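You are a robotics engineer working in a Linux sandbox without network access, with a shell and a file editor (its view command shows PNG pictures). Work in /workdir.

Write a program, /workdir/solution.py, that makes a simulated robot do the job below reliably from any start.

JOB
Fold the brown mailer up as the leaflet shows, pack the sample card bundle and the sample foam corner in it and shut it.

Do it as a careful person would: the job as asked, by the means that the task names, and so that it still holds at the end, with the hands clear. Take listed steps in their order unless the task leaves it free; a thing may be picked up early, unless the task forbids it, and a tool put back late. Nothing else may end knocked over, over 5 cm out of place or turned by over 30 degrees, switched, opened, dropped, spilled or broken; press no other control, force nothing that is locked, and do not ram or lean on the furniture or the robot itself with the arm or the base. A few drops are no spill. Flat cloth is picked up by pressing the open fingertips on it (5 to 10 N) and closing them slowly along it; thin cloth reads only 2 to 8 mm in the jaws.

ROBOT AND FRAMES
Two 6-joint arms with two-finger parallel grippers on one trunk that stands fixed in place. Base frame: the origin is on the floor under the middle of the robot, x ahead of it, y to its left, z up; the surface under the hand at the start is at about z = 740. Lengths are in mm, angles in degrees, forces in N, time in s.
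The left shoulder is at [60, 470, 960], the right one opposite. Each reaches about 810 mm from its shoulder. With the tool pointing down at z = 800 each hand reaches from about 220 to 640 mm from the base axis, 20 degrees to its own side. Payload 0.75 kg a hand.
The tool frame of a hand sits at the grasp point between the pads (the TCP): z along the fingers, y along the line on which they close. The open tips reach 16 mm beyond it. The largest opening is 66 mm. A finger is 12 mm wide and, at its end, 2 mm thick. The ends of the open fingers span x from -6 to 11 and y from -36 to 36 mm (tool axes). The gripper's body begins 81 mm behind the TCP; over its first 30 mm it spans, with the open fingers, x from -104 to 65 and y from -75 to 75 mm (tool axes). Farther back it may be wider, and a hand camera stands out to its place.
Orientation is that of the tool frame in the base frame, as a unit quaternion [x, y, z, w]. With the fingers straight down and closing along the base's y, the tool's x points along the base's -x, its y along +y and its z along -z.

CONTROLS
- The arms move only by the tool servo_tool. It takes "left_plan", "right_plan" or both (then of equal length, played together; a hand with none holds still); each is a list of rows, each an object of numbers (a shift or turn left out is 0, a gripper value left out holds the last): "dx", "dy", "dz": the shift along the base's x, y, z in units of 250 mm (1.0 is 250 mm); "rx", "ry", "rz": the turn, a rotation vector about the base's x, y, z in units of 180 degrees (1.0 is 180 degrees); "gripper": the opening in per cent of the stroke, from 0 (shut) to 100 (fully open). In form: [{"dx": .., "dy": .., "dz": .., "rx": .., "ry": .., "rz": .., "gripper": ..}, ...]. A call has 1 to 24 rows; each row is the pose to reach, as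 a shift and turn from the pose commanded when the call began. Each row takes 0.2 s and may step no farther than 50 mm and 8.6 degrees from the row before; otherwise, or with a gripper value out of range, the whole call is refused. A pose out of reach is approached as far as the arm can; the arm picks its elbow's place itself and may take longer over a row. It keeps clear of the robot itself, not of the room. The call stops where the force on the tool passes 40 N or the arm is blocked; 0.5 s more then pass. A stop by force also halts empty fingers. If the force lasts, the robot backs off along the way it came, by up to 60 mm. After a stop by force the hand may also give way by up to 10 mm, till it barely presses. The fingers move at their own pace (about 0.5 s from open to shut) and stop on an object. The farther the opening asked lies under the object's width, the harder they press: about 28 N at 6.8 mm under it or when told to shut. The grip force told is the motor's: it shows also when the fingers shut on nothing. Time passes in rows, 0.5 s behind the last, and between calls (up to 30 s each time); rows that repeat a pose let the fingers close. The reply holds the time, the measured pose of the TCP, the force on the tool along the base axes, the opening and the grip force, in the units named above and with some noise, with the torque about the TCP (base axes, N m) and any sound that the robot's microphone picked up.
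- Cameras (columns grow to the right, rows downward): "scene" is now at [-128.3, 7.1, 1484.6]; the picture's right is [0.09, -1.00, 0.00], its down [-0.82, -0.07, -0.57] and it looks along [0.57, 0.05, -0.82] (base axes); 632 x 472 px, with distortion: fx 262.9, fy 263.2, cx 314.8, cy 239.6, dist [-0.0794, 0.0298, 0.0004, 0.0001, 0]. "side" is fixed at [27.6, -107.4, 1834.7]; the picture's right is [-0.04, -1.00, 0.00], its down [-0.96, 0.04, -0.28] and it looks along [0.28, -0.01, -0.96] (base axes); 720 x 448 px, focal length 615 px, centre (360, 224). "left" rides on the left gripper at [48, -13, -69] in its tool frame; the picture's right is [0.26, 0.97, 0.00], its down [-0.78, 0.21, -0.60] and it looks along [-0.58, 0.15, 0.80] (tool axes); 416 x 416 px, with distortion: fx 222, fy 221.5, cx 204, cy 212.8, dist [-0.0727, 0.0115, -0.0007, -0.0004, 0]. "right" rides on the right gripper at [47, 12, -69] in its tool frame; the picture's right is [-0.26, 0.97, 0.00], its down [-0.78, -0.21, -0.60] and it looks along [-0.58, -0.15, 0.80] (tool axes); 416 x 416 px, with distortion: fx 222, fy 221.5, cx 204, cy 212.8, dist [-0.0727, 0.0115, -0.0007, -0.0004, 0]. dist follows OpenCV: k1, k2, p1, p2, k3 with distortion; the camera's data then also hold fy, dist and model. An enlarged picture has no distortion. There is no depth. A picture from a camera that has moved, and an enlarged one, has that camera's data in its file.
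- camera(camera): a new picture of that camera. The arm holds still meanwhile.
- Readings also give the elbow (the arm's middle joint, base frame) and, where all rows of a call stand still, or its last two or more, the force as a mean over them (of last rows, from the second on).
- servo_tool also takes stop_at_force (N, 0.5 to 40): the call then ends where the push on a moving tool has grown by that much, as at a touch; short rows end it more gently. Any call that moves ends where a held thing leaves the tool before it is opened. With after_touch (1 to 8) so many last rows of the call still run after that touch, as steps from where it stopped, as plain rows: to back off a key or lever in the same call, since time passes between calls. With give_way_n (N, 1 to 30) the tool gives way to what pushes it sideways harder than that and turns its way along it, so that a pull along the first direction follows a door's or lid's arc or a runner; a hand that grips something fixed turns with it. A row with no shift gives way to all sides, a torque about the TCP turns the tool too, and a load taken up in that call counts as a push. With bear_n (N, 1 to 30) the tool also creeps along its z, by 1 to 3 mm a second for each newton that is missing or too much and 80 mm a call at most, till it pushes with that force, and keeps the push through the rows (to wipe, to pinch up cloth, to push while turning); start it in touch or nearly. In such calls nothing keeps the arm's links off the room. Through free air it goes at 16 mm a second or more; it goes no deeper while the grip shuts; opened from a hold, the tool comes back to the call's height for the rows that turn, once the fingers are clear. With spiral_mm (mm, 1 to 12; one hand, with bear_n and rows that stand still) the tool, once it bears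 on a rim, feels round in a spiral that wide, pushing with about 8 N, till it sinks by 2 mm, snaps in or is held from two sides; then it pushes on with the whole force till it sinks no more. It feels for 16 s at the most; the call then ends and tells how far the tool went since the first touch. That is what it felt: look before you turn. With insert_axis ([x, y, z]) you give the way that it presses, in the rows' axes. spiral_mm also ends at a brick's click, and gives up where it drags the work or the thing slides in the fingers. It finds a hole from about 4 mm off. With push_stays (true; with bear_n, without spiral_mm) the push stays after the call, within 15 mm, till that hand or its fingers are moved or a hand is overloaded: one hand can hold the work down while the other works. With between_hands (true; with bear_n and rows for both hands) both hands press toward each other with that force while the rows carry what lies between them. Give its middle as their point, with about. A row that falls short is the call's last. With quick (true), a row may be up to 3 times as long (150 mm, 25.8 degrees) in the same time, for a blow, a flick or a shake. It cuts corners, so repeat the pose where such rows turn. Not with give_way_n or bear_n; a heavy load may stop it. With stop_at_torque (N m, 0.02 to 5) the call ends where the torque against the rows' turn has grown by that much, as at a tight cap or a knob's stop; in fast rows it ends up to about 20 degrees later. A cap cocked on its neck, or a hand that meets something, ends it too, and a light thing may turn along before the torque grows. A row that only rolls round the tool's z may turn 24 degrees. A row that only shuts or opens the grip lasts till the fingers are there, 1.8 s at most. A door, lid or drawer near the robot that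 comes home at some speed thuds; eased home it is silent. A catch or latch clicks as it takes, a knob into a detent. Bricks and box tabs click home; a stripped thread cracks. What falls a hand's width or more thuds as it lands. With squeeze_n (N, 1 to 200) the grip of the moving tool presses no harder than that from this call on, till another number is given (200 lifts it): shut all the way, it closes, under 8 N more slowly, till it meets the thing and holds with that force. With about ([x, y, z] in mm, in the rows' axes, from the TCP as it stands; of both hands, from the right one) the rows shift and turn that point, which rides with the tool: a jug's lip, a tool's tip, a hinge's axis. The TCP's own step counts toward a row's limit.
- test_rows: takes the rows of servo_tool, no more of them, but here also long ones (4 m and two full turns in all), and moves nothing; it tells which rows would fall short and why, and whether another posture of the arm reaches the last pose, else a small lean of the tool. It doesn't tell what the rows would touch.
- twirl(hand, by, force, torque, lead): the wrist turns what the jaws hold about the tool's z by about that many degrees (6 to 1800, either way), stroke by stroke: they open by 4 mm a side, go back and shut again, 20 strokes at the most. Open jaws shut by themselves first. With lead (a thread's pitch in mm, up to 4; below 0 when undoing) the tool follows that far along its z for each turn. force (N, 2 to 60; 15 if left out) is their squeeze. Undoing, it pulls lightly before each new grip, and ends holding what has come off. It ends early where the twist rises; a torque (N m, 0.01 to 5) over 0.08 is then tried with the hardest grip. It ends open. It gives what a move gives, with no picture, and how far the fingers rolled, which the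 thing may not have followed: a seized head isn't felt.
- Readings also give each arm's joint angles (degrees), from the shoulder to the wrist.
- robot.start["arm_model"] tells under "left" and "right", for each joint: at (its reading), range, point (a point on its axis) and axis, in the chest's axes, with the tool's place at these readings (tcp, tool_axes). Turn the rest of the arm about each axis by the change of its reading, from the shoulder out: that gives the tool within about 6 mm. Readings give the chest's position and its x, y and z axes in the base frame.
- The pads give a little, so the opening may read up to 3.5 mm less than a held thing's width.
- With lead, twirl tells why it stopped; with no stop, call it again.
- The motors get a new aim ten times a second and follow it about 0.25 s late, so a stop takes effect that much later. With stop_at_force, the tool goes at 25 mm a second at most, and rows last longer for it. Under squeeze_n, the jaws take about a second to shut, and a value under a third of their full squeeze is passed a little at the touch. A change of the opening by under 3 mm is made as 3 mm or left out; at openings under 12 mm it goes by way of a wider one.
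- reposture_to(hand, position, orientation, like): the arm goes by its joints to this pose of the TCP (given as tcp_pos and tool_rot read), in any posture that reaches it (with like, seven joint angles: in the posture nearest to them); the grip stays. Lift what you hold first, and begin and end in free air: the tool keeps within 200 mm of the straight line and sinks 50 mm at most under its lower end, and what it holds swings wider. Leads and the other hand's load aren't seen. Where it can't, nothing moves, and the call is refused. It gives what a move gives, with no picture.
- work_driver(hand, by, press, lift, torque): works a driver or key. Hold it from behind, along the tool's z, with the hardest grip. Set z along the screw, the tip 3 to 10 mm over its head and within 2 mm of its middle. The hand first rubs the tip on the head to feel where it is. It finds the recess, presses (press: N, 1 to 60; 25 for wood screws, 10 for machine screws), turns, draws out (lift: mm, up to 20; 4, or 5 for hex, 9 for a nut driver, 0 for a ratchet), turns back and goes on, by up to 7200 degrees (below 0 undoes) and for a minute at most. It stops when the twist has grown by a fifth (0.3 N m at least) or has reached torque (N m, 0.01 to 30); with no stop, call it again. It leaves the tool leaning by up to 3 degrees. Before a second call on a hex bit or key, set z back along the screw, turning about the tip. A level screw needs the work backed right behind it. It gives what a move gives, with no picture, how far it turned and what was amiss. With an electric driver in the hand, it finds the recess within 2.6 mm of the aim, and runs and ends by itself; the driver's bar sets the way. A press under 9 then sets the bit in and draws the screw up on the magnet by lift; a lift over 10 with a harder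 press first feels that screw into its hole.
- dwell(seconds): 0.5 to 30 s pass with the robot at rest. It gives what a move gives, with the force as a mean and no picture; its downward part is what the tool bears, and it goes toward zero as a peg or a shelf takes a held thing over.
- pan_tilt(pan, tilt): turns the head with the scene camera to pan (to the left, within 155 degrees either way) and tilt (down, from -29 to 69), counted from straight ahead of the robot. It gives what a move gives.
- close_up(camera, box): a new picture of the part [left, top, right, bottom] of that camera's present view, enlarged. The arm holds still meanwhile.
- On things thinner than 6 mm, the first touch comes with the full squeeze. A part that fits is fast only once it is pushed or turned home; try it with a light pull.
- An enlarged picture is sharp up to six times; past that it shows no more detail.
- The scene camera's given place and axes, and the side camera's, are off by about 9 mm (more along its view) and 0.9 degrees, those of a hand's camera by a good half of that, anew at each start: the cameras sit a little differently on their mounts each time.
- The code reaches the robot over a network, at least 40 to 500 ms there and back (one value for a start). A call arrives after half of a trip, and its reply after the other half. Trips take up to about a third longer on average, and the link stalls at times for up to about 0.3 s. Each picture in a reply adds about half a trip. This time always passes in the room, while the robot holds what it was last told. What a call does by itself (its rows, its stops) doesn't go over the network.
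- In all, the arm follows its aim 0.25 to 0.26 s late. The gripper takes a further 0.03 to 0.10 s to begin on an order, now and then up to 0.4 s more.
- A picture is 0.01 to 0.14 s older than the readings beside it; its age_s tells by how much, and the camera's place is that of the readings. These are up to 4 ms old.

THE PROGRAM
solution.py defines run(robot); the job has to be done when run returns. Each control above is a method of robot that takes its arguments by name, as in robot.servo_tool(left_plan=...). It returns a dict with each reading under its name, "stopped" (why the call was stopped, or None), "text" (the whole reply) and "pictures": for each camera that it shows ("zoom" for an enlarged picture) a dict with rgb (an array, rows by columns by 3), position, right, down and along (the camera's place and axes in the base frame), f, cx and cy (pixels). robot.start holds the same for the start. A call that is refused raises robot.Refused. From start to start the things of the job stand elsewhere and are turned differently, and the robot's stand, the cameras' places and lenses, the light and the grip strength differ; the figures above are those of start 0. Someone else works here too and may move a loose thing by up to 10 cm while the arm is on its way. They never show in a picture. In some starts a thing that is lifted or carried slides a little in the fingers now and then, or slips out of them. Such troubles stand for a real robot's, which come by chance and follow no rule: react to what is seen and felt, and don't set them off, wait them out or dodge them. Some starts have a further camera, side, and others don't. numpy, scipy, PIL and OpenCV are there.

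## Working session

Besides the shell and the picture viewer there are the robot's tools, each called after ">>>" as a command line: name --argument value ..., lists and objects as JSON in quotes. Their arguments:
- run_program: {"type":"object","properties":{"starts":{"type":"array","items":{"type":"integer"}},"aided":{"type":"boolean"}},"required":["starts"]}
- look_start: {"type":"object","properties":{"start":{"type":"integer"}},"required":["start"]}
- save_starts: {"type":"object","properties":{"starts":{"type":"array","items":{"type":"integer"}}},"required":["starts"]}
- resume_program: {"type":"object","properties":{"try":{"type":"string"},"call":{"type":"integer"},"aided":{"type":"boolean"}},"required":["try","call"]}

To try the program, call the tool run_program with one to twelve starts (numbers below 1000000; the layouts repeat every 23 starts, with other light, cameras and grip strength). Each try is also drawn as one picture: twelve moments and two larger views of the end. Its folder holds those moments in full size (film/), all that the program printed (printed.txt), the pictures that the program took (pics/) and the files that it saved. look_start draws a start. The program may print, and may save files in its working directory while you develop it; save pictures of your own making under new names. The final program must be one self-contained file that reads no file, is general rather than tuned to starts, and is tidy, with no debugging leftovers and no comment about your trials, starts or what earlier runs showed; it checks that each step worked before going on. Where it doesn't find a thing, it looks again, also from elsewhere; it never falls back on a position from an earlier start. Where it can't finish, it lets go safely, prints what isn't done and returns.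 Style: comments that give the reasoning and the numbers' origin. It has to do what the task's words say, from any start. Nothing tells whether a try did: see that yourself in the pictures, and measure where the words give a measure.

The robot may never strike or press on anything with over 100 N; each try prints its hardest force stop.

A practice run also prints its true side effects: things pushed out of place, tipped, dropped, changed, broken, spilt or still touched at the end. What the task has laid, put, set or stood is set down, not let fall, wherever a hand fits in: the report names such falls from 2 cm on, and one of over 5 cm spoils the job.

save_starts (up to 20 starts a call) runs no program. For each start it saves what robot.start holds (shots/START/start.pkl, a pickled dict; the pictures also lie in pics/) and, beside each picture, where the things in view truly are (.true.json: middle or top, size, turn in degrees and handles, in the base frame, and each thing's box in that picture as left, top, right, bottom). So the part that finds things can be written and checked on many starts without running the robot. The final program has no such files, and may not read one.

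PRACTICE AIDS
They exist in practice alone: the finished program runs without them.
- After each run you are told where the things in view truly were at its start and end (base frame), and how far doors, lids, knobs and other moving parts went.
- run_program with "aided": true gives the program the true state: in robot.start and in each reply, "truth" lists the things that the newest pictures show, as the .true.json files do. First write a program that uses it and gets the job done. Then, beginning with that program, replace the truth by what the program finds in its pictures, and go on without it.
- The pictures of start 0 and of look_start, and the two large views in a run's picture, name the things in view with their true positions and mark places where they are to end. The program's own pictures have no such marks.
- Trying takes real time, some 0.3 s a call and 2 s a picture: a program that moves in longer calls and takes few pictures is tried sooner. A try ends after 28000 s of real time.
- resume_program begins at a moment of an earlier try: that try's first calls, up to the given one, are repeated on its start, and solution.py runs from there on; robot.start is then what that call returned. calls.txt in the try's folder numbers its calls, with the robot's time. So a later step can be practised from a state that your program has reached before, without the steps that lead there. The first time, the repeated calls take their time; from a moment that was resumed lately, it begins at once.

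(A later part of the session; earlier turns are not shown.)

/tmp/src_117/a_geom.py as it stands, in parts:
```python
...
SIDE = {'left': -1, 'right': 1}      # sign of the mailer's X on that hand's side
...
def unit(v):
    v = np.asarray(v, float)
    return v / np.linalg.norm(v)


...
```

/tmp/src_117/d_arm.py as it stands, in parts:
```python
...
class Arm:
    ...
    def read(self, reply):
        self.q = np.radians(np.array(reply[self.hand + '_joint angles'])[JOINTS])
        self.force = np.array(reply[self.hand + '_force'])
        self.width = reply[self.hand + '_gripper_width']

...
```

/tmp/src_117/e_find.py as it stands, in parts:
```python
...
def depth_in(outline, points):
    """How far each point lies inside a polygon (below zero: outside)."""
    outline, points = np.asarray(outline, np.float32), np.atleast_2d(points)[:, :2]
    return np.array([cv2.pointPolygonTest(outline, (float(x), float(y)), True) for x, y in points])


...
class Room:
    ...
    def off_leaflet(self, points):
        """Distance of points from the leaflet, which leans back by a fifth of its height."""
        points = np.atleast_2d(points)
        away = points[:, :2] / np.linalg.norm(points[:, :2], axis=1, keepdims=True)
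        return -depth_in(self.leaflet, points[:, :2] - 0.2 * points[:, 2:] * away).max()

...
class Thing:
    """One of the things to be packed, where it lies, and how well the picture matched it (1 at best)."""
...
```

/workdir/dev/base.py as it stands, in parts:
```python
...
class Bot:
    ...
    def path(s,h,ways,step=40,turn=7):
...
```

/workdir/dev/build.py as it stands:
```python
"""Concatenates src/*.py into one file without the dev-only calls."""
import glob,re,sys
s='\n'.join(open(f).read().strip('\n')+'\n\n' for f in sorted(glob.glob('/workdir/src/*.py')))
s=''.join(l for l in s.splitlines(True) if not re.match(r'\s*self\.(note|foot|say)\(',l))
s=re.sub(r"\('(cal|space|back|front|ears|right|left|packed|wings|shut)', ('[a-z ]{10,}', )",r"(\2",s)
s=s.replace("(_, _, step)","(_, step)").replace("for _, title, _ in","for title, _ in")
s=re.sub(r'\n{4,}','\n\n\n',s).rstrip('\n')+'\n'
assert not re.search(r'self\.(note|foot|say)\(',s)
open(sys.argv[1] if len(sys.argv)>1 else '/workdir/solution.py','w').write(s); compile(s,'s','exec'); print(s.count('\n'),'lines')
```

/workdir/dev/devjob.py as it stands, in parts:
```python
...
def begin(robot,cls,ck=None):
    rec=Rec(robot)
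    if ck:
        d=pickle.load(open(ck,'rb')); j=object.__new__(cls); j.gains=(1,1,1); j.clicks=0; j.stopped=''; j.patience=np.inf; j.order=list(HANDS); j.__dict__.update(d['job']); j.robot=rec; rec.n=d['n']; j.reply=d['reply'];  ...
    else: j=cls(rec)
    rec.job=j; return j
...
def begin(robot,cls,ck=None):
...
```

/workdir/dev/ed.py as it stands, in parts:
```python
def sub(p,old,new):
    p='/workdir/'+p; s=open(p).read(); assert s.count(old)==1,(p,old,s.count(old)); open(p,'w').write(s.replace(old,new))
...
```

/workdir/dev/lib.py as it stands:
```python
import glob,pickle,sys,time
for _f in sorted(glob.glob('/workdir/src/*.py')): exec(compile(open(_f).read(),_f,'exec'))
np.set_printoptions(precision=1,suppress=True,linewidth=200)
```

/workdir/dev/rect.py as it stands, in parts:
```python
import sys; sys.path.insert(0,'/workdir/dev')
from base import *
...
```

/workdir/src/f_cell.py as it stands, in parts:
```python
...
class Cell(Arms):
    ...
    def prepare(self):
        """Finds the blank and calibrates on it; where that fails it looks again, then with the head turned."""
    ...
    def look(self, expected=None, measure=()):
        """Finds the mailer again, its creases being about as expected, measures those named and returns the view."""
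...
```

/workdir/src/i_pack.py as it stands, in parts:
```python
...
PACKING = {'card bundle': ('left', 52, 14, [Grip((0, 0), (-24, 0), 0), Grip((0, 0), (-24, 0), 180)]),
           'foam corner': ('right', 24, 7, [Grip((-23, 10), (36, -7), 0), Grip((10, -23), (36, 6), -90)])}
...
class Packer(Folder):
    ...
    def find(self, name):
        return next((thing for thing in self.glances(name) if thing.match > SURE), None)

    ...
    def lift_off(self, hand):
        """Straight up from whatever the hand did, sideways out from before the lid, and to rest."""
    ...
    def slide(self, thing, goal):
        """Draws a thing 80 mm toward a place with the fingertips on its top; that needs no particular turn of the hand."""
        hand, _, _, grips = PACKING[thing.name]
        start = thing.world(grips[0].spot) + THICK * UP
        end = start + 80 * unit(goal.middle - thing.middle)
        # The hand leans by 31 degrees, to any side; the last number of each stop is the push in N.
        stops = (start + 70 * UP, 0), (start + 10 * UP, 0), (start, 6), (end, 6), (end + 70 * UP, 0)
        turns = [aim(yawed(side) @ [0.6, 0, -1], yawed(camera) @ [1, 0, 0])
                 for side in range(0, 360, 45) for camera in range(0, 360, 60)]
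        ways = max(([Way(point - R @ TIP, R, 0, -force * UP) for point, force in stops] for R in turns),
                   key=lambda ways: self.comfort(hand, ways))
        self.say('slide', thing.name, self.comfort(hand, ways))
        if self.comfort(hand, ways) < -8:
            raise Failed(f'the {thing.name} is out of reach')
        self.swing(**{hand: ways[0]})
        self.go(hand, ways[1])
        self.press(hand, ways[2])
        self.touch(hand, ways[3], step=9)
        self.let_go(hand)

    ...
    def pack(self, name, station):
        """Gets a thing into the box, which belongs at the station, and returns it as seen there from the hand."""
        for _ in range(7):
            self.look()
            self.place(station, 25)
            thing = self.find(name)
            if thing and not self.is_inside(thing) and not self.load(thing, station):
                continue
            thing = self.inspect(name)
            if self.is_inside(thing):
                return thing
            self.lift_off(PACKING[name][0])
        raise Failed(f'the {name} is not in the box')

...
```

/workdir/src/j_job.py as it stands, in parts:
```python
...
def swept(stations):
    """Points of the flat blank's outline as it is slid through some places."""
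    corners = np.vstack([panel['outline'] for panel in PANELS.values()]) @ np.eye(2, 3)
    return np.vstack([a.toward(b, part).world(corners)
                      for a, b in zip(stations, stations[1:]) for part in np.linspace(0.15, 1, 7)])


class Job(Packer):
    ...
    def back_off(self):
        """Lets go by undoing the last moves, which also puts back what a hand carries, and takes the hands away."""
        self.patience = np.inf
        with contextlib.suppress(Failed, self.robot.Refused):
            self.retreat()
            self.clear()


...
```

```bash
cd /workdir; cat dev/go.py dev/devjob.py dev/mc.py; cat dev/ed.py; ls runs | tail -20
```

```text
from devjob import *
from coll import *
import traceback
def go(robot,ck=None,first=None,last=None,cheat=True,notes=True,setup=None):
    if ck: ck='/workdir/runs/%s/ck_%s.pkl'%tuple(ck.split(':'))
    j=begin(robot,Job,ck); D=getattr(j,'dry',0); j.cheat=cheat
    out=sys.stdout
    if not D: sys.stdout=open('notes.txt','w',buffering=1)
    if not notes: j.note=lambda t:0; j.foot=lambda h,t:0
    if D:
        st=int(os.environ.get('ST',12)); watch(j,os.environ.get('PAN','') or False)
        L=glob.glob('/workdir/runs/084_start%d/log.pkl'%st)
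        if L: p=[p for k,p in pickle.load(open(L[0],'rb')) if p['tag']=='all'][0]; v=View(p).moved(p['scene_error'])
        else: v=View(pickle.load(open('/workdir/shots/%d/start.pkl'%st,'rb'))['pictures']['scene'])
        v=View(v.data,white_balance(v)).at(v.position,v.axes); m0=search_mailer(v,Mailer(350,0,0),range(0,360,4),260)
        j.room=Room(v,m0); T={n:find_thing(v,n,np.array([450,0,0]),(230,540)) for n in PACKING}
        if not ck: j.mailer=m0
        j.confirm=lambda:0; j.look_among=lambda o,m:(j.look(o[0]),o[0])[1]; j.is_flush=lambda v:True; j.survey_lid=lambda e:drysurvey(j,e); j.find=lambda n:T[n]; j.hand_view=lambda h:0; j.holds=lambda n:True; j.say=lambda *a:(a[0] in('park','load','TROUBLE','slide')) and say(j,*a)
        import lib; lib.find_thing=lambda v,n,*a,**k:T[n]
        sd=j.set_down
        def set_down(t,*a): T[t.name]=t; return sd(t,*a)
        j.set_down=set_down
    if setup: setup(j)
    S=[(n,f) for n,_,f in j.steps()]; names=[n for n,_ in S]
    if ck and not first: first=names[names.index(ck.split('ck_')[1][:-4])+1]
    try:
        for n,f in S[names.index(first or 'cal'):names.index(last or 'shut')+1]:
            f(); check(j,n)
            if D: print('==',n)
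            if n=='shut': print('DONE',file=out)
    except Failed as e: print('FAILED',e); print('FAILED',e,file=out); D or j.back_off()
    except Exception: traceback.print_exc(file=out)
    finally: sys.stdout=out; end(j)
    return j
def drysurvey(j,e):
    j.swing(right=j.way([265, -10, 300], aim([-0.15, 0, -1], [1, 0, 0]), OPEN)); j.rest('right'); f=dict(e)
    if e.get('left wing',0)>90: f['flap']=64
    if not e: f.update(lid=4,flap=30)
    if 'flap' in e:
        j.nshut=getattr(j,'nshut',0)+1; f.update([{},dict(lid=45,flap=30),dict(lid=78,flap=92),dict(lid=90)][j.nshut])
    j.mailer=j.mailer.but(f); print('survey',f)
def guard(j):
    f=j.fold_front_ear
    def g(h):
        f(h); v=tf(j,'front',(0,-70,30),100); print('   front after ear',v,tf.__globals__['fs'](tfolds(j.robot.truth)))
        if v<74 or tfolds(j.robot.truth).get(h+' front ear',90)<60: raise Failed('front %.0f'%v)
    if not getattr(j,'dry',0): j.fold_front_ear=g
def pick_ck(robot,cks):
    """Chooses among checkpoints 'try:ck' the one whose joint readings fit robot.start."""
    def dist(c):
        r=pickle.load(open('/workdir/runs/%s/ck_%s.pkl'%tuple(c.split(':')),'rb'))['reply']
        return sum(np.abs(np.array(r[h+'_joint angles'])-robot.start[h+'_joint angles']).sum() for h in HANDS)+abs(r['time']-robot.start['time'])/10
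    return min(cks,key=dist)
def multi(robot,jobs,**k):
    c=pick_ck(robot,list(jobs)); print('ck',c); return go(robot,c,*jobs[c],cheat=False,**k)
from lib import *
import os
SHORT={'front wall':'front','back wall':'back','lid':'lid','tuck flap':'flap'}
for _h in HANDS: SHORT.update({_h+' outer wall':_h+' outer',_h+' wall top':_h+' top',_h+' inner wall':_h+' inner',_h+' front ear':_h+' front ear',_h+' back ear':_h+' back ear',_h+' lid wing':_h+' wing'})
def tfolds(truth): return {SHORT[t['name'][13:]]:t['now'] for t in truth or [] if 'now' in t}
def tpose(truth):
    for t in truth or []:
        if t['name']=='brown mailer': return t['centre'][:2]+[t['yaw'],t['tilt']]
    return []
def ab(n): return ''.join(w[0] for w in n.split()) if ' ' in n else n
def fs(f,lim=1.5): return ' '.join('%s=%.0f'%(ab(k),v) for k,v in sorted(f.items()) if abs(v)>lim)
class Rec:
    def __init__(s,robot): s.robot=robot; s.start=robot.start; s.log=[]; s.n=0; s.truth=None; s.job=None; s.tag=''; s.Refused=robot.Refused
    def __getattr__(s,name):
        f=getattr(s.robot,name)
        def call(**kw):
            r=f(**kw); s.n+=1
            if r.get('stopped'): print('STOP',s.n,r['stopped'])
            if 'sound' in r.get('text','').lower() or 'click' in r.get('text','').lower(): print('HEARD',s.n,r.get('heard','?'+r['text'][-80:]))
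            for c,p in (r.get('pictures') or {}).items():
                if name not in('camera','close_up'): continue
                s.truth=r.get('truth'); p=dict(p); p['truth']=s.truth; p['tag']=s.tag; p['n']=s.n; p['state']={k:v for k,v in s.job.reply.items() if k not in('pictures','text','truth','arm_model')}
                j=s.job; p['scene_error']=j.scene_error; p['gains']=j.gains; p['mailer']=j.mailer and (j.mailer.x,j.mailer.y,j.mailer.yaw,dict(j.mailer.folds)); p['errors']={h:j.arm[h].errors for h in HANDS}; p['guess']=s.__dict__.get('guess'); p['mounts']={h:(j.arm[h].mount.position,j.arm[h].mount.axes,j.arm[h].pose()) for h in HANDS if getattr(j.arm[h],'mount',None)}
                s.log.append((kw.get('camera')+('_zoom' if c=='zoom' else ''),p))
            return r
        return call
def begin(robot,cls,ck=None):
    rec=Rec(robot)
    if ck:
        d=pickle.load(open(ck,'rb')); j=object.__new__(cls); j.gains=(1,1,1); j.clicks=0; j.stopped=''; j.patience=np.inf; j.order=list(HANDS); j.__dict__.update(d['job']); j.robot=rec; rec.n=d['n']; j.reply=d['reply']; [(a.__dict__.setdefault('synced',True),a.__dict__.setdefault('trail',[])) for a in j.arm.values()]
    else: j=cls(rec)
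    rec.job=j; return j
def check(j,name):
    if getattr(j,'dry',0): return
    d={k:v for k,v in j.__dict__.items() if k not in('robot','reply') and not callable(v)}
    o=d['overview'].at(d['overview'].position,d['overview'].axes); d['overview']=o
    for v in [o]+[a.mount for a in j.arm.values() if getattr(a,'mount',None)]:
        for k in ('rgb','bright','brown','robot'): v.__dict__.pop(k,None)
        v.data={k:x for k,x in v.data.items() if k!='rgb'}
    pickle.dump(dict(job=d,n=j.robot.n,reply={k:v for k,v in j.reply.items() if k!='pictures'}),open('ck_%s.pkl'%name,'wb')); isinstance(name,str) and print('CK',name,j.robot.n)
def end(j): pickle.dump(j.robot.log,open('log.pkl','wb'))
def peek(j,tag,P=None,rad=150):
    j.robot.tag=tag
    if P is None: v=j.mailer_view(j.mailer)
    else: v=j.close_up(j.mailer.world(np.array(P)+rad*np.array([[1,0,0],[-1,0,0],[0,1,0],[0,-1,0]])))
    j.robot.tag=''; f=tfolds(j.robot.truth); print(tag,'|',fs(f),tpose(j.robot.truth)); return v,f
def tip(j,h,t=TIP): p,R=j.arm[h].pose(); return j.mailer.local(p+R@t)
def rep(j,h,tag='',t=TIP):
    a=j.arm[h]; p,R=a.pose(a.wanted); print(tag,h[0],'want',j.mailer.local(p+R@t),'at',tip(j,h,t),'F',a.force@j.mailer.axes)
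def at(j,P,R,g=None,t=TIP,F=(0,0,0)):
    R=j.mailer.axes@R; return Way(j.mailer.world(P)-R@t,R,g,j.mailer.axes@F)
class Dry:
    start=None; Refused=Exception
    def dwell(s,**k): return s.job.reply
def dry(j):
    def play(commands,**o):
        for h,p in commands.items():
            a=j.arm[h]; a.command=p[-1][0]; a.q=a.command+a.lag(a.command,0)
            for q,g in p:
                if g is not None: a.opening=g; a.width=max(g,6)
            P,R=a.pose(); z=min((P+R@(TIP+[0,s*a.opening/2,0]))[2] for s in(-1,1)); a.force=np.array([0,0,3*max(0,2-z)])
        return True
    for a in j.arm.values(): a.lag_terms=a.lag_terms*0; a.learn=lambda k:0; a.lead=lambda q,p:0*q
    def reposture(h,p,R,bend=1):
        a=j.arm[h]; q=a.posture(p,R,bend)
        if q is None: raise Failed('reposture %s'%p)
        j.play({h:[(x,None) for x in np.linspace(a.q,q,20)]}); a.wanted=q; a.push=np.zeros(3); a.trim=np.zeros(3); a.synced=True
    j.reposture=reposture
    j.play=play; j.close_up=lambda *a,**k:None; j.picture=lambda *a,**k:None; j.mailer_view=lambda *a,**k:None
    j.fit_mailer=lambda v,g,*a,**k:(g,300,1.0); j.robot.robot.job=j; j.dry=True
_begin=begin
def begin(robot,cls,ck=None):
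    if isinstance(robot,Dry) and not ck:
        robot.start=pickle.load(open('/workdir/shots/12/start.pkl','rb')); j=_begin(robot,cls); j.mailer=Mailer(*eval(os.environ.get('M','387,130,-88')))
        for h,a in j.arm.items(): a.q=a.wanted=a.command=a.solve(REST[h],DOWN,a.q); a.synced=True
        j.prepare=lambda:None
    else: j=_begin(robot,cls,ck)
    if isinstance(robot,Dry): dry(j)
    return j

def trace(j):
    move=j.move; j.robot.moves=[]
    def wrapped(ways,**o):
        q0={h:j.arm[h].q for h in ways}; ok=move(ways,**o)
        for h in ways:
            a=j.arm[h]; p,R,pts,ax=a.chain(a.q)
            j.robot.moves.append(dict(h=h,q=a.q,q0=q0[h],qc=a.command,want=a.wanted,s=a.heading,g=a.load(a.q),F=a.force,T=np.array(j.reply.get(h+'_wrist_torque',[0,0,0])),free=o.get('free',True),J=np.r_[np.cross(ax,p-pts).T,ax.T],R=R,tag=j.robot.tag,n=j.robot.n))
        return ok
    j.move=wrapped
def end(j):
    pickle.dump(j.robot.log,open('log.pkl','wb')); pickle.dump(j.robot.__dict__.get('moves',[]),open('moves.pkl','wb'))
def tf(j,n=None,P=(0,-60,30),r=110):
    j.close_up(j.mailer.world(np.array(P)+r*np.array([[1,0,0],[-1,0,0],[0,1,0],[0,-1,0]]))); f=tfolds(j.robot.truth)
    return f.get(n,np.nan) if n else fs(f)
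def hover(j,h,w,tol=0.8):
    a=j.arm[h]; off=np.zeros(3)
    for k in range(4):
        j.move({h:[Way(w.p+off,w.R,w.opening)]},free=k==0); e=w.p-a.pose()[0]
        if np.abs(e[:2]).max()<tol: break
        off=off+e*[1,1,0]
    return j.mailer.axes.T@off
def relook(j,tag='look'):
    v,f=peek(j,tag); j.mailer=j.fit_mailer(v,j.mailer.but(f))[0]
def wait(j,s): j.take(j.robot.dwell(seconds=s))
def note(j,tag):
    j.robot.tag=tag; j.close_up(j.mailer.world(np.array([[230,0,0],[-230,0,0],[0,200,100],[0,-120,0]]))); j.robot.tag=''
    if getattr(j,'dry',0): return
    s=' '.join('%s%s w%.0f F%s'%(h[0],np.round(j.where(h)).astype(int).tolist(),j.arm[h].width,np.round(j.arm[h].force@j.mailer.axes).astype(int).tolist()) for h in HANDS if j.where(h)[2]<170).replace(', ',',')
    f=tfolds(j.robot.truth); f={k:v for k,v in f.items() if abs(v-j.mailer.folds[k])>4}
    print(' ',tag,s,'|',fs(f,-1),str(tpose(j.robot.truth)).replace('.0','').replace(' ',''),things(j) if tag in('over','pushed') else '')
Hands.note=note
def relook(j,tag='look',dryf=None):
    if getattr(j,'dry',0): j.mailer=j.mailer.but(dryf); return
    j.robot.tag=tag; v=j.mailer_view(j.mailer); j.robot.tag=''; f=tfolds(j.robot.truth); m,c,s=j.fit_mailer(v,j.mailer.but(f),slack=14); j.mailer=m
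    print(tag,'|',fs(f),tpose(j.robot.truth),'fit %.0f %.0f %.1f n%d %.2f'%(m.x,m.y,m.yaw,c,s))
def fold(j,**f):
    j.mailer=j.mailer.but({k.replace('_',' '):v for k,v in f.items()})

def need(j,name,lo,hi=999):
    if getattr(j,'dry',0): return
    v=tfolds(j.robot.truth).get(name)
    if v is not None and not lo<=v<=hi: raise Failed('%s=%.0f'%(name,v))

def resync(j):
    if getattr(j,'dry',0):
        for a in j.arm.values(): a.synced=True
        return
    L=pickle.load(open('/workdir/runs/051_start12/ck_ri.pkl','rb'))['job']['arm']
    for h in HANDS: j.arm[h].lag_terms=L[h].lag_terms; j.arm[h].lag_doubt=L[h].lag_doubt; j.reposture(h,REST[h],DOWN)
def foot(j,h,tag):
    j.robot.tag=tag; j.close_up(j.mailer.world(np.array([[150,0,0],[-150,0,0],[0,100,100],[0,-80,0]]))); j.robot.tag=''
    if getattr(j,'dry',0): return
    f=tfolds(j.robot.truth); o,t,i=[f.get(h+' '+n,np.nan) for n in('outer','top','inner')]; a=np.radians(np.cumsum([o,t,i])); L=np.array([63.1,6.8,65.3])
    s=' '.join('%s%s w%.1f F%s'%(k[0],np.round(j.where(k)).astype(int).tolist(),j.arm[k].width,np.round(j.arm[k].force@j.mailer.axes).astype(int).tolist()) for k in HANDS).replace(', ',',')
    print(' ',tag,s,'g%.0f'%j.reply[h+'_grip_force'],'| %.1f %.1f %.1f foot u%.1f z%.1f'%(o,t,i,93.2+L@np.cos(a),1.5+L@np.sin(a)),'b%.0f f%.0f'%(f.get('back',np.nan),f.get('front',np.nan)),str(tpose(j.robot.truth)).replace('.0','').replace(' ',''))
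Hands.foot=foot

def say(j,*a): print('   ',*[np.round(x,2) if isinstance(x,(float,np.floating)) else x for x in a])
Arms.say=say
def things(j):
    out=''
    for t in j.robot.truth or []:
        if t['name'].startswith('sample'): out+=' %s%s yaw%.0f t%.0f'%(t['name'][7],np.round(j.mailer.local(np.array(t['centre'])-TABLE)).astype(int).tolist(),wrap(t['yaw']-j.mailer.yaw),t.get('tilt',0))
    return out
_look=Cell.look
def devlook(j,expected=None,measure=()):
    if getattr(j,'dry',0): j.mailer=j.mailer.but(expected); return
    j.robot.tag='look:'+','.join(measure); g=j.mailer.but(expected); j.robot.guess=(g.x,g.y,g.yaw,dict(g.folds)); v=_look(j,expected,measure); j.robot.tag=''
    f=tfolds(j.robot.truth); m=j.mailer; tp=tpose(j.robot.truth)
    s=' '.join('%s=%.0f/%.0f'%(ab(k),m.folds[k],f.get(k,np.nan)) for k in measure)
    bad=' '.join('%s=%.0f/%.0f'%(ab(k),m.folds[k],f[k]) for k in f if k not in measure and abs(f[k]-m.folds[k])>9)
    print('#%d look %.0f %.0f %.0f'%(j.robot.n,m.x,m.y,m.yaw),'(%+.0f %+.0f %+.0f t%.0f)'%(m.x-tp[0],m.y-tp[1],wrap(m.yaw-tp[2]),tp[3]) if tp else '',s,bad and '~ '+bad)
    if getattr(j,'cheat',0): j.mailer=m.but({k:f[k] for k in measure if k in f})
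    check(j,j.robot.n)
    return v
Cell.look=devlook

_survey=Job.survey_lid
def devsurvey(j,e):
    v=_survey(j,e); f=tfolds(j.robot.truth); print('    true',fs({n:f[n] for n in carried('lid') if n in f},-1)); check(j,j.robot.n); return v
Job.survey_lid=devsurvey

_take=Arms.take
def devtake(j,r): j.reply=r; return _take(j,r)
Arms.take=devtake
_init=Arms.__init__
def devinit(j,robot): _init(j,robot); j.reply=robot.start
Arms.__init__=devinit
Cell.mailer_view=lambda j,m:j.close_up(np.vstack(m.outlines()))
Hands.wait=lambda j,s:j.take(j.robot.dwell(seconds=s))
"""Monte Carlo of put_aside and pack with a thing that is moved during the approach: mc.py stage seed count"""
from go import *
import lib, time, io, contextlib
CACHE={}
def setup(st):
    r=Dry(); j=begin(r,Job)
    if st not in CACHE:
        v=View(pickle.load(open('/workdir/shots/%d/start.pkl'%st,'rb'))['pictures']['scene'])
        v=View(v.data,white_balance(v)).at(v.position,v.axes); m0=search_mailer(v,Mailer(350,0,0),range(0,360,4),260)
        true=json.load(open(glob.glob('/workdir/shots/%d/pics/*scene.true.json'%st)[0])); true=true if isinstance(true,list) else true['things']
        T={t['name'][7:]:(*t['centre'][:2],t['yaw']) for t in true if t['name'].startswith('sample')}
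        CACHE[st]=m0,Room(v,m0),T
    j.mailer,j.room,T=CACHE[st]; j.note=lambda t:0
    j.for_back = j.work_place(338, 112, -65, [(60, -120), (-150, 178)])
    j.for_front = j.work_place(395, 10, -90, [(-232, -26), (232, -26), (-125, -95), (125, -95)])
    j.for_box = j.work_place(345, j.for_front.y, -90, [(-235, 0), (235, 0)])
    return j,T
def hits(j,log):
    play=j.play
    def wrapped(commands,**o):
        for h,p in commands.items():
            a=j.arm[h]
            for q,g in p[::2]+p[-1:]:
                P,R=a.pose(q); w=Way(P,R); c=P+HAND_CORNERS@R.T
                vals={'leaflet':j.room.off_leaflet(np.vstack([c,P+R@TIP])),'deck':(c[:,::2]-[DECK_X,DECK_Z]).max(1).min()}
                if j.mailer.boxed and j.where(h)[2]<260:
                    C=hand_cloud(h,a.opening if g is None else g); C=P+np.vstack(list(C.values()))[::3]@R.T
                    loc=j.mailer.local(P+R@TIP)
                    if not(abs(loc[0])<190 and abs(loc[1])<60): vals['mailer']=min(panel_dist(j.mailer,C).values(),default=99)-2
                for k,v in vals.items():
                    if v<0 and v<log.get(k,(0,))[0]: log[k]=(round(float(v)),[f.name for f in traceback.extract_stack() if '/src/' in f.filename][-3:-1])
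        return play(commands,**o)
    j.play=wrapped
def trial(stage,seed,verbose=False):
    rng=np.random.default_rng(seed); st=int(rng.integers(23)); j,T0=setup(st); name=list(PACKING)[seed%2]
    if name not in T0: return
    log={}; hits(j,log); says=[]
    j.say=lambda *a:a[0] in('park','load','TROUBLE','slide') and says.append('%s %s'%(a[0][0],a[2] if isinstance(a[2],str) else '%.0f'%a[2]) if len(a)>2 else str(a))
    blank=swept([j.mailer,j.mailer])
    def free(t):
        c=t.corners()
        if depth_in(j.room.table,c).min()<5 or j.room.off_leaflet(c)<8: return False
        if stage=='box': return (np.abs(j.mailer.local(c)[:,:2])-[96,60]).max(1).min()>3 and (np.abs(j.mailer.local(t.middle)[:2])-[120,84]).max()>0
        return all(depth_in(o[:,:2],np.vstack([c,t.middle])).max()<-3 for o in j.mailer.outlines())
    def shove(t,turn):
        for _ in range(200):
            a=rng.uniform(0,6.3); d=rng.uniform(30,100); u=Thing(name,t.middle[0]+d*np.cos(a),t.middle[1]+d*np.sin(a),t.yaw+rng.uniform(-turn,turn))
            if free(u): return u
        return t
    T={name:Thing(name,*T0[name])}; T[name].yaw=rng.uniform(-180,180)
    if seed>=2000: st0=stage; stage='flat'; T[name]=shove(T[name],0); stage=st0
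    lying = swept([j.mailer] + j.route(j.for_back)); later = swept([j.for_back, j.for_front, j.for_box]); keep=np.vstack([lying, later[later[:, 0] < 540]])
    if stage=='box':
        if np.linalg.norm((keep[:,None]-T[name].corners())[...,:2],axis=2).min()<40:
            T[name]=Thing(name,*j.free_spots(T[name],keep)[0],-90-60*SIDE[PACKING[name][0]])
        up={n:90 for n in PANELS if n not in('base','lid','flap','left wing','right wing')}; j.mailer=j.for_box.but(up|{'lid':-2})
    first=T[name]; moved=[]
    copy=lambda t:Thing(name,*t.middle[:2],t.yaw)
    j.find=lambda n:copy(T[n]); j.holds=lambda n:True
    def hv(h):
        if not moved: T[name]=shove(T[name],25); moved.append(T[name])
    j.hand_view=hv; lib.find_thing=lambda v,n,*a,**k:copy(T[n]); sd=j.set_down
    def set_down(t,*a): T[t.name]=t; return sd(t,*a)
    j.set_down=set_down; err=''; sl=j.slide
    def slide(t,g): sl(t,g); T[name]=Thing(name,*(T[name].middle+70*unit(g.middle-t.middle))[:2],T[name].yaw)
    j.slide=slide
    try:
        if stage=='box': j.pack(name,j.for_box); j.lift_off(PACKING[name][0])
        else: j.put_aside(name,keep)
    except Failed as e:
        err='FAILED %s %s'%(e,[f.name for f in traceback.extract_tb(e.__traceback__) if '/src/' in f.filename][-4:-1])
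        if verbose: traceback.print_exc()
    f=lambda t:'%.0f,%.0f,%.0f'%(*t.middle[:2],t.yaw)
    print(stage,seed,'L%d'%st,name[0],f(first),'>',moved and f(moved[0]),' '.join(says),log or '',err,flush=True)
if __name__=='__main__':
    import json
    for seed in (range(int(sys.argv[2]),int(sys.argv[2])+int(sys.argv[3])) if sys.argv[2]!='-' else map(int,sys.argv[3:])): trial(sys.argv[1],seed,sys.argv[2]=='-')
def sub(p,old,new):
    p='/workdir/'+p; s=open(p).read(); assert s.count(old)==1,(p,old,s.count(old)); open(p,'w').write(s.replace(old,new))
def span(p,a,b,new):
    p='/workdir/'+p; s=open(p).read(); i=s.index(a); k=s.index(b,i) if b else len(s); open(p,'w').write(s[:i]+new+s[k:])
A,B,C,D,E,F,G,H,I,J=['src/'+n+'.py' for n in 'a_geom b_model c_vision d_arm e_find f_cell g_hands h_fold i_pack j_job'.split()]
116_start237
116_start239
116_start241
116_start244
116_start247
116_start249
116_start250
117_start299
117_start303
117_start307
117_start309
117_start311
117_start312
117_start313
117_start314
117_start315
117_start317
117_start320
117_start321
118_start320
```

```bash
cd /workdir/dev; cat > /tmp/e1.py <<'E'
from ed import *
sub(I,'''"""Draws a thing 80 mm toward a place with the fingertips on its top; that needs no particular turn of the hand."""''','''"""Draws a thing 80 mm toward a place with the fingertips on its top, which needs no set turn of the hand."""''')
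sub(I,'''        for _ in range(7):
            self.look()''','''        for _ in range(9):
            self.look()''')
E
PYTHONPATH=.:$PYTHONPATH python3 /tmp/e1.py; cd ..
cat > solution.py <<'E'
import sys; sys.path.insert(0,'/workdir/dev')
from go import *
def tr(j,name):
    for t in j.robot.truth or []:
        if t['name'].endswith(name): return t['centre'],t['yaw'],t.get('tilt')
def run(robot):
    j=begin(robot,Job); j.cheat=False
    j.prepare()
    keep=swept([j.mailer,j.mailer])
    for name in PACKING:
        t=j.find(name); print(name,'before',tr(j,name))
        s=-SIDE[PACKING[name][0]]
        spots=[t.middle+80*unit([np.cos(a),np.sin(a),0]) for a in np.radians(range(0,360,30))]
        g=max(spots,key=lambda p:min(np.linalg.norm((keep-p)[:,:2],axis=1).min()-60,j.room.off_leaflet(p)-100,depth_in(j.room.table,p)[0]-65,p[0]-260,560-p[0]))
        print('goal',g)
        try:
            j.slide(t,Thing(name,*g[:2],t.yaw)); j.lift_off(PACKING[name][0])
        except Failed as e: print('FAILED',e); j.back_off()
        t=j.find(name); print(name,'after',tr(j,name))
E
```

```text
(no output)
```

>>> run_program --starts '[9,10,3]' --aided true

```text
start 9: the program ran to its end; ended at 107 s after 74 calls; force stops 0; side effects: none; picture: runs/119_start9/film.png
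truly, at the start (base frame, mm): brown mailer middle [311.0, -40.0, 741.0], turned -162.0 degrees; sample card bundle middle [613.0, 189.0, 748.0], turned 93.0 degrees; brown mailer inside top [312.0, -43.0, 743.0], turned -162.0 degrees; sample foam corner middle [239.0, -383.0, 748.0], turned 166.0 degrees; mailer leaflet middle [296.0, -602.0, 873.0], turned -135.0 degrees; brown mailer tuck flap middle [389.0, -285.0, 741.0], turned to -0.0 degrees (shut 90.0, open 0.0); brown mailer lid middle [364.0, -206.0, 741.0], turned to -0.0 degrees (shut 90.0, open 0.0); brown mailer right lid wing middle [264.0, -238.0, 741.0], turned to 0.0 degrees (shut 90.0, open 0.0); brown mailer left lid wing middle [464.0, -174.0, 741.0], turned to 0.0 degrees (shut 90.0, open 0.0)
truly, at the end (base frame, mm): brown mailer middle [311.0, -39.0, 742.0], turned -162.0 degrees; sample card bundle middle [535.0, 194.0, 748.0], turned 93.0 degrees; brown mailer inside top [312.0, -43.0, 743.0], turned -162.0 degrees; sample foam corner middle [274.0, -328.0, 748.0], turned 171.0 degrees; mailer leaflet middle [296.0, -602.0, 873.0], turned -135.0 degrees; brown mailer tuck flap middle [391.0, -284.0, 741.0], turned to 0.0 degrees (shut 90.0, open 0.0); brown mailer right lid wing middle [265.0, -238.0, 741.0], turned to 0.0 degrees (shut 90.0, open 0.0); brown mailer lid middle [365.0, -205.0, 741.0], turned to 0.0 degrees (shut 90.0, open 0.0); brown mailer right back ear middle [229.0, -157.0, 742.0], turned to 0.0 degrees (shut 90.0, open 0.0); brown mailer back wall middle [338.0, -123.0, 742.0], turned to -0.0 degrees (shut 90.0, open 0.0); brown mailer left lid wing middle [465.0, -173.0, 741.0], turned to 0.0 degrees (shut 90.0, open 0.0); brown mailer left front ear middle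 [394.0, 79.0, 742.0], turned to 0.0 degrees (shut 90.0, open 0.0); brown mailer right outer wall middle [192.0, -78.0, 742.0], turned to 0.0 degrees (shut 90.0, open 0.0); brown mailer left back ear middle [447.0, -86.0, 742.0], turned to 0.0 degrees (shut 90.0, open 0.0); brown mailer front wall middle [284.0, 44.0, 742.0], turned to 0.0 degrees (shut 90.0, open 0.0)
truly, parts that move: brown mailer tuck flap turns from 90 (shut) to 0 (open) degrees: -0 at the start, -0 to -0 on the way, 0 at the end; brown mailer lid turns from 90 (shut) to 0 (open) degrees: -0 at the start, -0 to -0 on the way, 0 at the end; brown mailer right lid wing turns from 90 (shut) to 0 (open) degrees: 0 at the start, 0 to 0 on the way, 0 at the end; brown mailer left lid wing turns from 90 (shut) to 0 (open) degrees: 0 at the start, 0 to 0 on the way, 0 at the end; brown mailer left front ear turns from 90 (shut) to 0 (open) degrees: -0 at the start, -0 to -0 on the way, 0 at the end; brown mailer front wall turns from 90 (shut) to 0 (open) degrees: 0 at the start, 0 to 0 on the way, 0 at the end; brown mailer right back ear turns from 90 (shut) to 0 (open) degrees: 0 at the start, 0 to 0 on the way, 0 at the end; brown mailer back wall turns from 90 (shut) to 0 (open) degrees: -0 at the start, -0 to -0 on the way, -0 at the end
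card bundle before ([613.0, 189.0, 748.0], 93.0, 0)
goal [533. 189.   0.]
    slide card bundle 20.48
card bundle after ([535.0, 194.0, 748.0], 93.0, 0)
foam corner before ([239.0, -383.0, 748.0], 166.0, 0)
goal [ 282.  -313.7    0. ]
    slide foam corner 15.14
foam corner after ([274.0, -328.0, 748.0], 171.0, 0)

start 10: the program ran to its end; ended at 109 s after 74 calls; force stops 0; side effects: none; picture: runs/119_start10/film.png
truly, at the start (base frame, mm): brown mailer middle [312.0, -55.0, 741.0], turned -58.0 degrees; sample card bundle middle [401.0, 231.0, 748.0], turned -147.0 degrees; brown mailer inside top [316.0, -53.0, 743.0], turned -58.0 degrees; sample foam corner middle [317.0, -408.0, 748.0], turned -80.0 degrees; brown mailer left back ear middle [326.0, 88.0, 741.0], turned to 0.0 degrees (shut 90.0, open 0.0); brown mailer back wall middle [388.0, -9.0, 741.0], turned to -0.0 degrees (shut 90.0, open 0.0); brown mailer left lid wing middle [406.0, 126.0, 741.0], turned to 0.0 degrees (shut 90.0, open 0.0); brown mailer left outer wall middle [247.0, 51.0, 741.0], turned to -0.0 degrees (shut 90.0, open 0.0); brown mailer left wall top middle [229.0, 81.0, 741.0], turned to 0.0 degrees (shut 90.0, open 0.0); brown mailer lid middle [461.0, 36.0, 741.0], turned to -0.0 degrees (shut 90.0, open 0.0); brown mailer left inner wall middle [211.0, 110.0, 741.0], turned to 0.0 degrees (shut 90.0, open 0.0); brown mailer right front ear middle [299.0, -198.0, 741.0], turned to -0.0 degrees (shut 90.0, open 0.0); brown mailer right outer wall middle [378.0, -161.0, 741.0], turned to -0.0 degrees (shut 90.0, open 0.0); brown mailer right wall top middle [396.0, -191.0, 741.0], turned to 0.0 degrees (shut 90.0, open 0.0); brown mailer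 left front ear middle [178.0, -3.0, 741.0], turned to -0.0 degrees (shut 90.0, open 0.0); brown mailer front wall middle [238.0, -101.0, 741.0], turned to 0.0 degrees (shut 90.0, open 0.0)
truly, at the end (base frame, mm): brown mailer middle [312.0, -55.0, 741.0], turned -58.0 degrees; sample card bundle middle [402.0, 302.0, 748.0], turned -147.0 degrees; brown mailer inside top [316.0, -53.0, 743.0], turned -58.0 degrees; sample foam corner middle [352.0, -461.0, 748.0], turned -85.0 degrees; brown mailer right front ear middle [299.0, -198.0, 741.0], turned to -0.0 degrees (shut 90.0, open 0.0); brown mailer right inner wall middle [414.0, -220.0, 741.0], turned to 0.0 degrees (shut 90.0, open 0.0); brown mailer right wall top middle [396.0, -191.0, 741.0], turned to 0.0 degrees (shut 90.0, open 0.0); mailer leaflet middle [605.0, -372.0, 873.0], turned -91.0 degrees; brown mailer right outer wall middle [378.0, -161.0, 741.0], turned to -0.0 degrees (shut 90.0, open 0.0); brown mailer left lid wing middle [406.0, 126.0, 741.0], turned to 0.0 degrees (shut 90.0, open 0.0); brown mailer left inner wall middle [211.0, 110.0, 741.0], turned to 0.0 degrees (shut 90.0, open 0.0); brown mailer front wall middle [238.0, -101.0, 741.0], turned to 0.0 degrees (shut 90.0, open 0.0); brown mailer left back ear middle [326.0, 88.0, 741.0], turned to 0.0 degrees (shut 90.0, open 0.0); brown mailer left wall top middle [229.0, 81.0, 741.0], turned to 0.0 degrees (shut 90.0, open 0.0); brown mailer right back ear middle [447.0, -107.0, 741.0], turned to 0.0 degrees (shut 90.0, open 0.0); brown mailer left outer wall middle [247.0, 51.0, 741.0], turned to -0.0 degrees (shut 90.0, open 0.0)
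truly, parts that move: brown mailer left back ear turns from 90 (shut) to 0 (open) degrees: 0 at the start, 0 to 0 on the way, 0 at the end; brown mailer back wall turns from 90 (shut) to 0 (open) degrees: -0 at the start, -0 to -0 on the way, -0 at the end; brown mailer left lid wing turns from 90 (shut) to 0 (open) degrees: 0 at the start, 0 to 0 on the way, 0 at the end; brown mailer left outer wall turns from 90 (shut) to 0 (open) degrees: -0 at the start, -0 to -0 on the way, -0 at the end; brown mailer left wall top turns from 90 (shut) to 0 (open) degrees: 0 at the start, 0 to 0 on the way, 0 at the end; brown mailer lid turns from 90 (shut) to 0 (open) degrees: -0 at the start, -0 to -0 on the way, -0 at the end; brown mailer left inner wall turns from 90 (shut) to 0 (open) degrees: 0 at the start, 0 to 0 on the way, 0 at the end; brown mailer right front ear turns from 90 (shut) to 0 (open) degrees: -0 at the start, -0 to -0 on the way, -0 at the end
card bundle before ([401.0, 231.0, 748.0], -147.0, 0)
goal [403. 308.   0.]
    slide card bundle 30
card bundle after ([402.0, 302.0, 748.0], -147.0, 0)
foam corner before ([317.0, -408.0, 748.0], -80.0, 0)
goal [ 360.  -477.3    0. ]
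    slide foam corner 30
foam corner after ([352.0, -461.0, 748.0], -85.0, 0)

start 3: the program ran to its end; ended at 114 s after 74 calls; force stops 0; side effects: none; picture: runs/119_start3/film.png
truly, at the start (base frame, mm): brown mailer middle [372.0, 7.0, 741.0], turned -53.0 degrees; sample card bundle middle [593.0, 298.0, 748.0], turned -44.0 degrees; brown mailer inside top [375.0, 9.0, 743.0], turned -53.0 degrees; sample foam corner middle [356.0, -371.0, 748.0], turned -116.0 degrees; brown mailer right front ear middle [372.0, -137.0, 741.0], turned to -0.0 degrees (shut 90.0, open 0.0); brown mailer front wall middle [302.0, -46.0, 741.0], turned to 0.0 degrees (shut 90.0, open 0.0); brown mailer right outer wall middle [448.0, -93.0, 741.0], turned to -0.0 degrees (shut 90.0, open 0.0); brown mailer right wall top middle [469.0, -120.0, 741.0], turned to 0.0 degrees (shut 90.0, open 0.0); brown mailer right inner wall middle [489.0, -148.0, 741.0], turned to 0.0 degrees (shut 90.0, open 0.0); brown mailer left front ear middle [234.0, 46.0, 741.0], turned to -0.0 degrees (shut 90.0, open 0.0); brown mailer right back ear middle [511.0, -32.0, 741.0], turned to 0.0 degrees (shut 90.0, open 0.0); brown mailer back wall middle [442.0, 60.0, 741.0], turned to -0.0 degrees (shut 90.0, open 0.0); brown mailer left outer wall middle [297.0, 107.0, 741.0], turned to -0.0 degrees (shut 90.0, open 0.0); brown mailer left wall top middle [276.0, 135.0, 741.0], turned to 0.0 degrees (shut 90.0, open 0.0)
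truly, at the end (base frame, mm): brown mailer middle [372.0, 7.0, 741.0], turned -53.0 degrees; sample card bundle middle [526.0, 334.0, 748.0], turned -44.0 degrees; brown mailer inside top [375.0, 9.0, 743.0], turned -53.0 degrees; sample foam corner middle [423.0, -369.0, 748.0], turned -116.0 degrees; brown mailer left inner wall middle [255.0, 162.0, 741.0], turned to 0.0 degrees (shut 90.0, open 0.0); brown mailer left lid wing middle [448.0, 196.0, 741.0], turned to 0.0 degrees (shut 90.0, open 0.0); brown mailer left back ear middle [372.0, 151.0, 741.0], turned to 0.0 degrees (shut 90.0, open 0.0); brown mailer left wall top middle [276.0, 135.0, 741.0], turned to 0.0 degrees (shut 90.0, open 0.0); brown mailer right front ear middle [372.0, -137.0, 741.0], turned to -0.0 degrees (shut 90.0, open 0.0); brown mailer left outer wall middle [297.0, 107.0, 741.0], turned to -0.0 degrees (shut 90.0, open 0.0); brown mailer right inner wall middle [489.0, -148.0, 741.0], turned to 0.0 degrees (shut 90.0, open 0.0); brown mailer right wall top middle [469.0, -120.0, 741.0], turned to 0.0 degrees (shut 90.0, open 0.0); brown mailer right outer wall middle [448.0, -93.0, 741.0], turned to -0.0 degrees (shut 90.0, open 0.0); brown mailer front wall middle [302.0, -46.0, 741.0], turned to 0.0 degrees (shut 90.0, open 0.0); brown mailer lid middle [511.0, 112.0, 741.0], turned to -0.0 degrees (shut 90.0, open 0.0); brown mailer left front ear middle [234.0, 46.0, 741.0], turned to -0.0 degrees (shut 90.0, open 0.0)
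truly, parts that move: brown mailer right front ear turns from 90 (shut) to 0 (open) degrees: -0 at the start, -0 to -0 on the way, -0 at the end; brown mailer front wall turns from 90 (shut) to 0 (open) degrees: 0 at the start, 0 to 0 on the way, 0 at the end; brown mailer right outer wall turns from 90 (shut) to 0 (open) degrees: -0 at the start, -0 to -0 on the way, -0 at the end; brown mailer right wall top turns from 90 (shut) to 0 (open) degrees: 0 at the start, 0 to 0 on the way, 0 at the end; brown mailer right inner wall turns from 90 (shut) to 0 (open) degrees: 0 at the start, 0 to 0 on the way, 0 at the end; brown mailer left front ear turns from 90 (shut) to 0 (open) degrees: -0 at the start, -0 to -0 on the way, -0 at the end; brown mailer right back ear turns from 90 (shut) to 0 (open) degrees: 0 at the start, 0 to 0 on the way, 0 at the end; brown mailer back wall turns from 90 (shut) to 0 (open) degrees: -0 at the start, -0 to -0 on the way, -0 at the end
card bundle before ([593.0, 298.0, 748.0], -44.0, 0)
goal [517.7 337.    0. ]
    slide card bundle 30
card bundle after ([526.0, 334.0, 748.0], -44.0, 0)
foam corner before ([356.0, -371.0, 748.0], -116.0, 0)
goal [ 432. -370.    0.]
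    slide foam corner 30
foam corner after ([423.0, -369.0, 748.0], -116.0, 0)
```

```bash
cd /workdir; python3 dev/build.py; python3 dev/lint.py solution.py | grep -v '^unused'; awk 'length>120' solution.py; python3 -c "import ast;ast.parse(open('solution.py').read())"; cp solution.py /tmp/solution_120.py; rm -rf /tmp/src_120; cp -r src /tmp/src_120; grep -n "self.say\|self.note\|self.foot" solution.py; python3 -c "
for n in (400,401,412,402,404,407,409,410,392,395,397,398): print(n,n%23)"
```

```text
2371 lines
400 9
401 10
412 21
402 11
404 13
407 16
409 18
410 19
392 1
395 4
397 6
398 7
```

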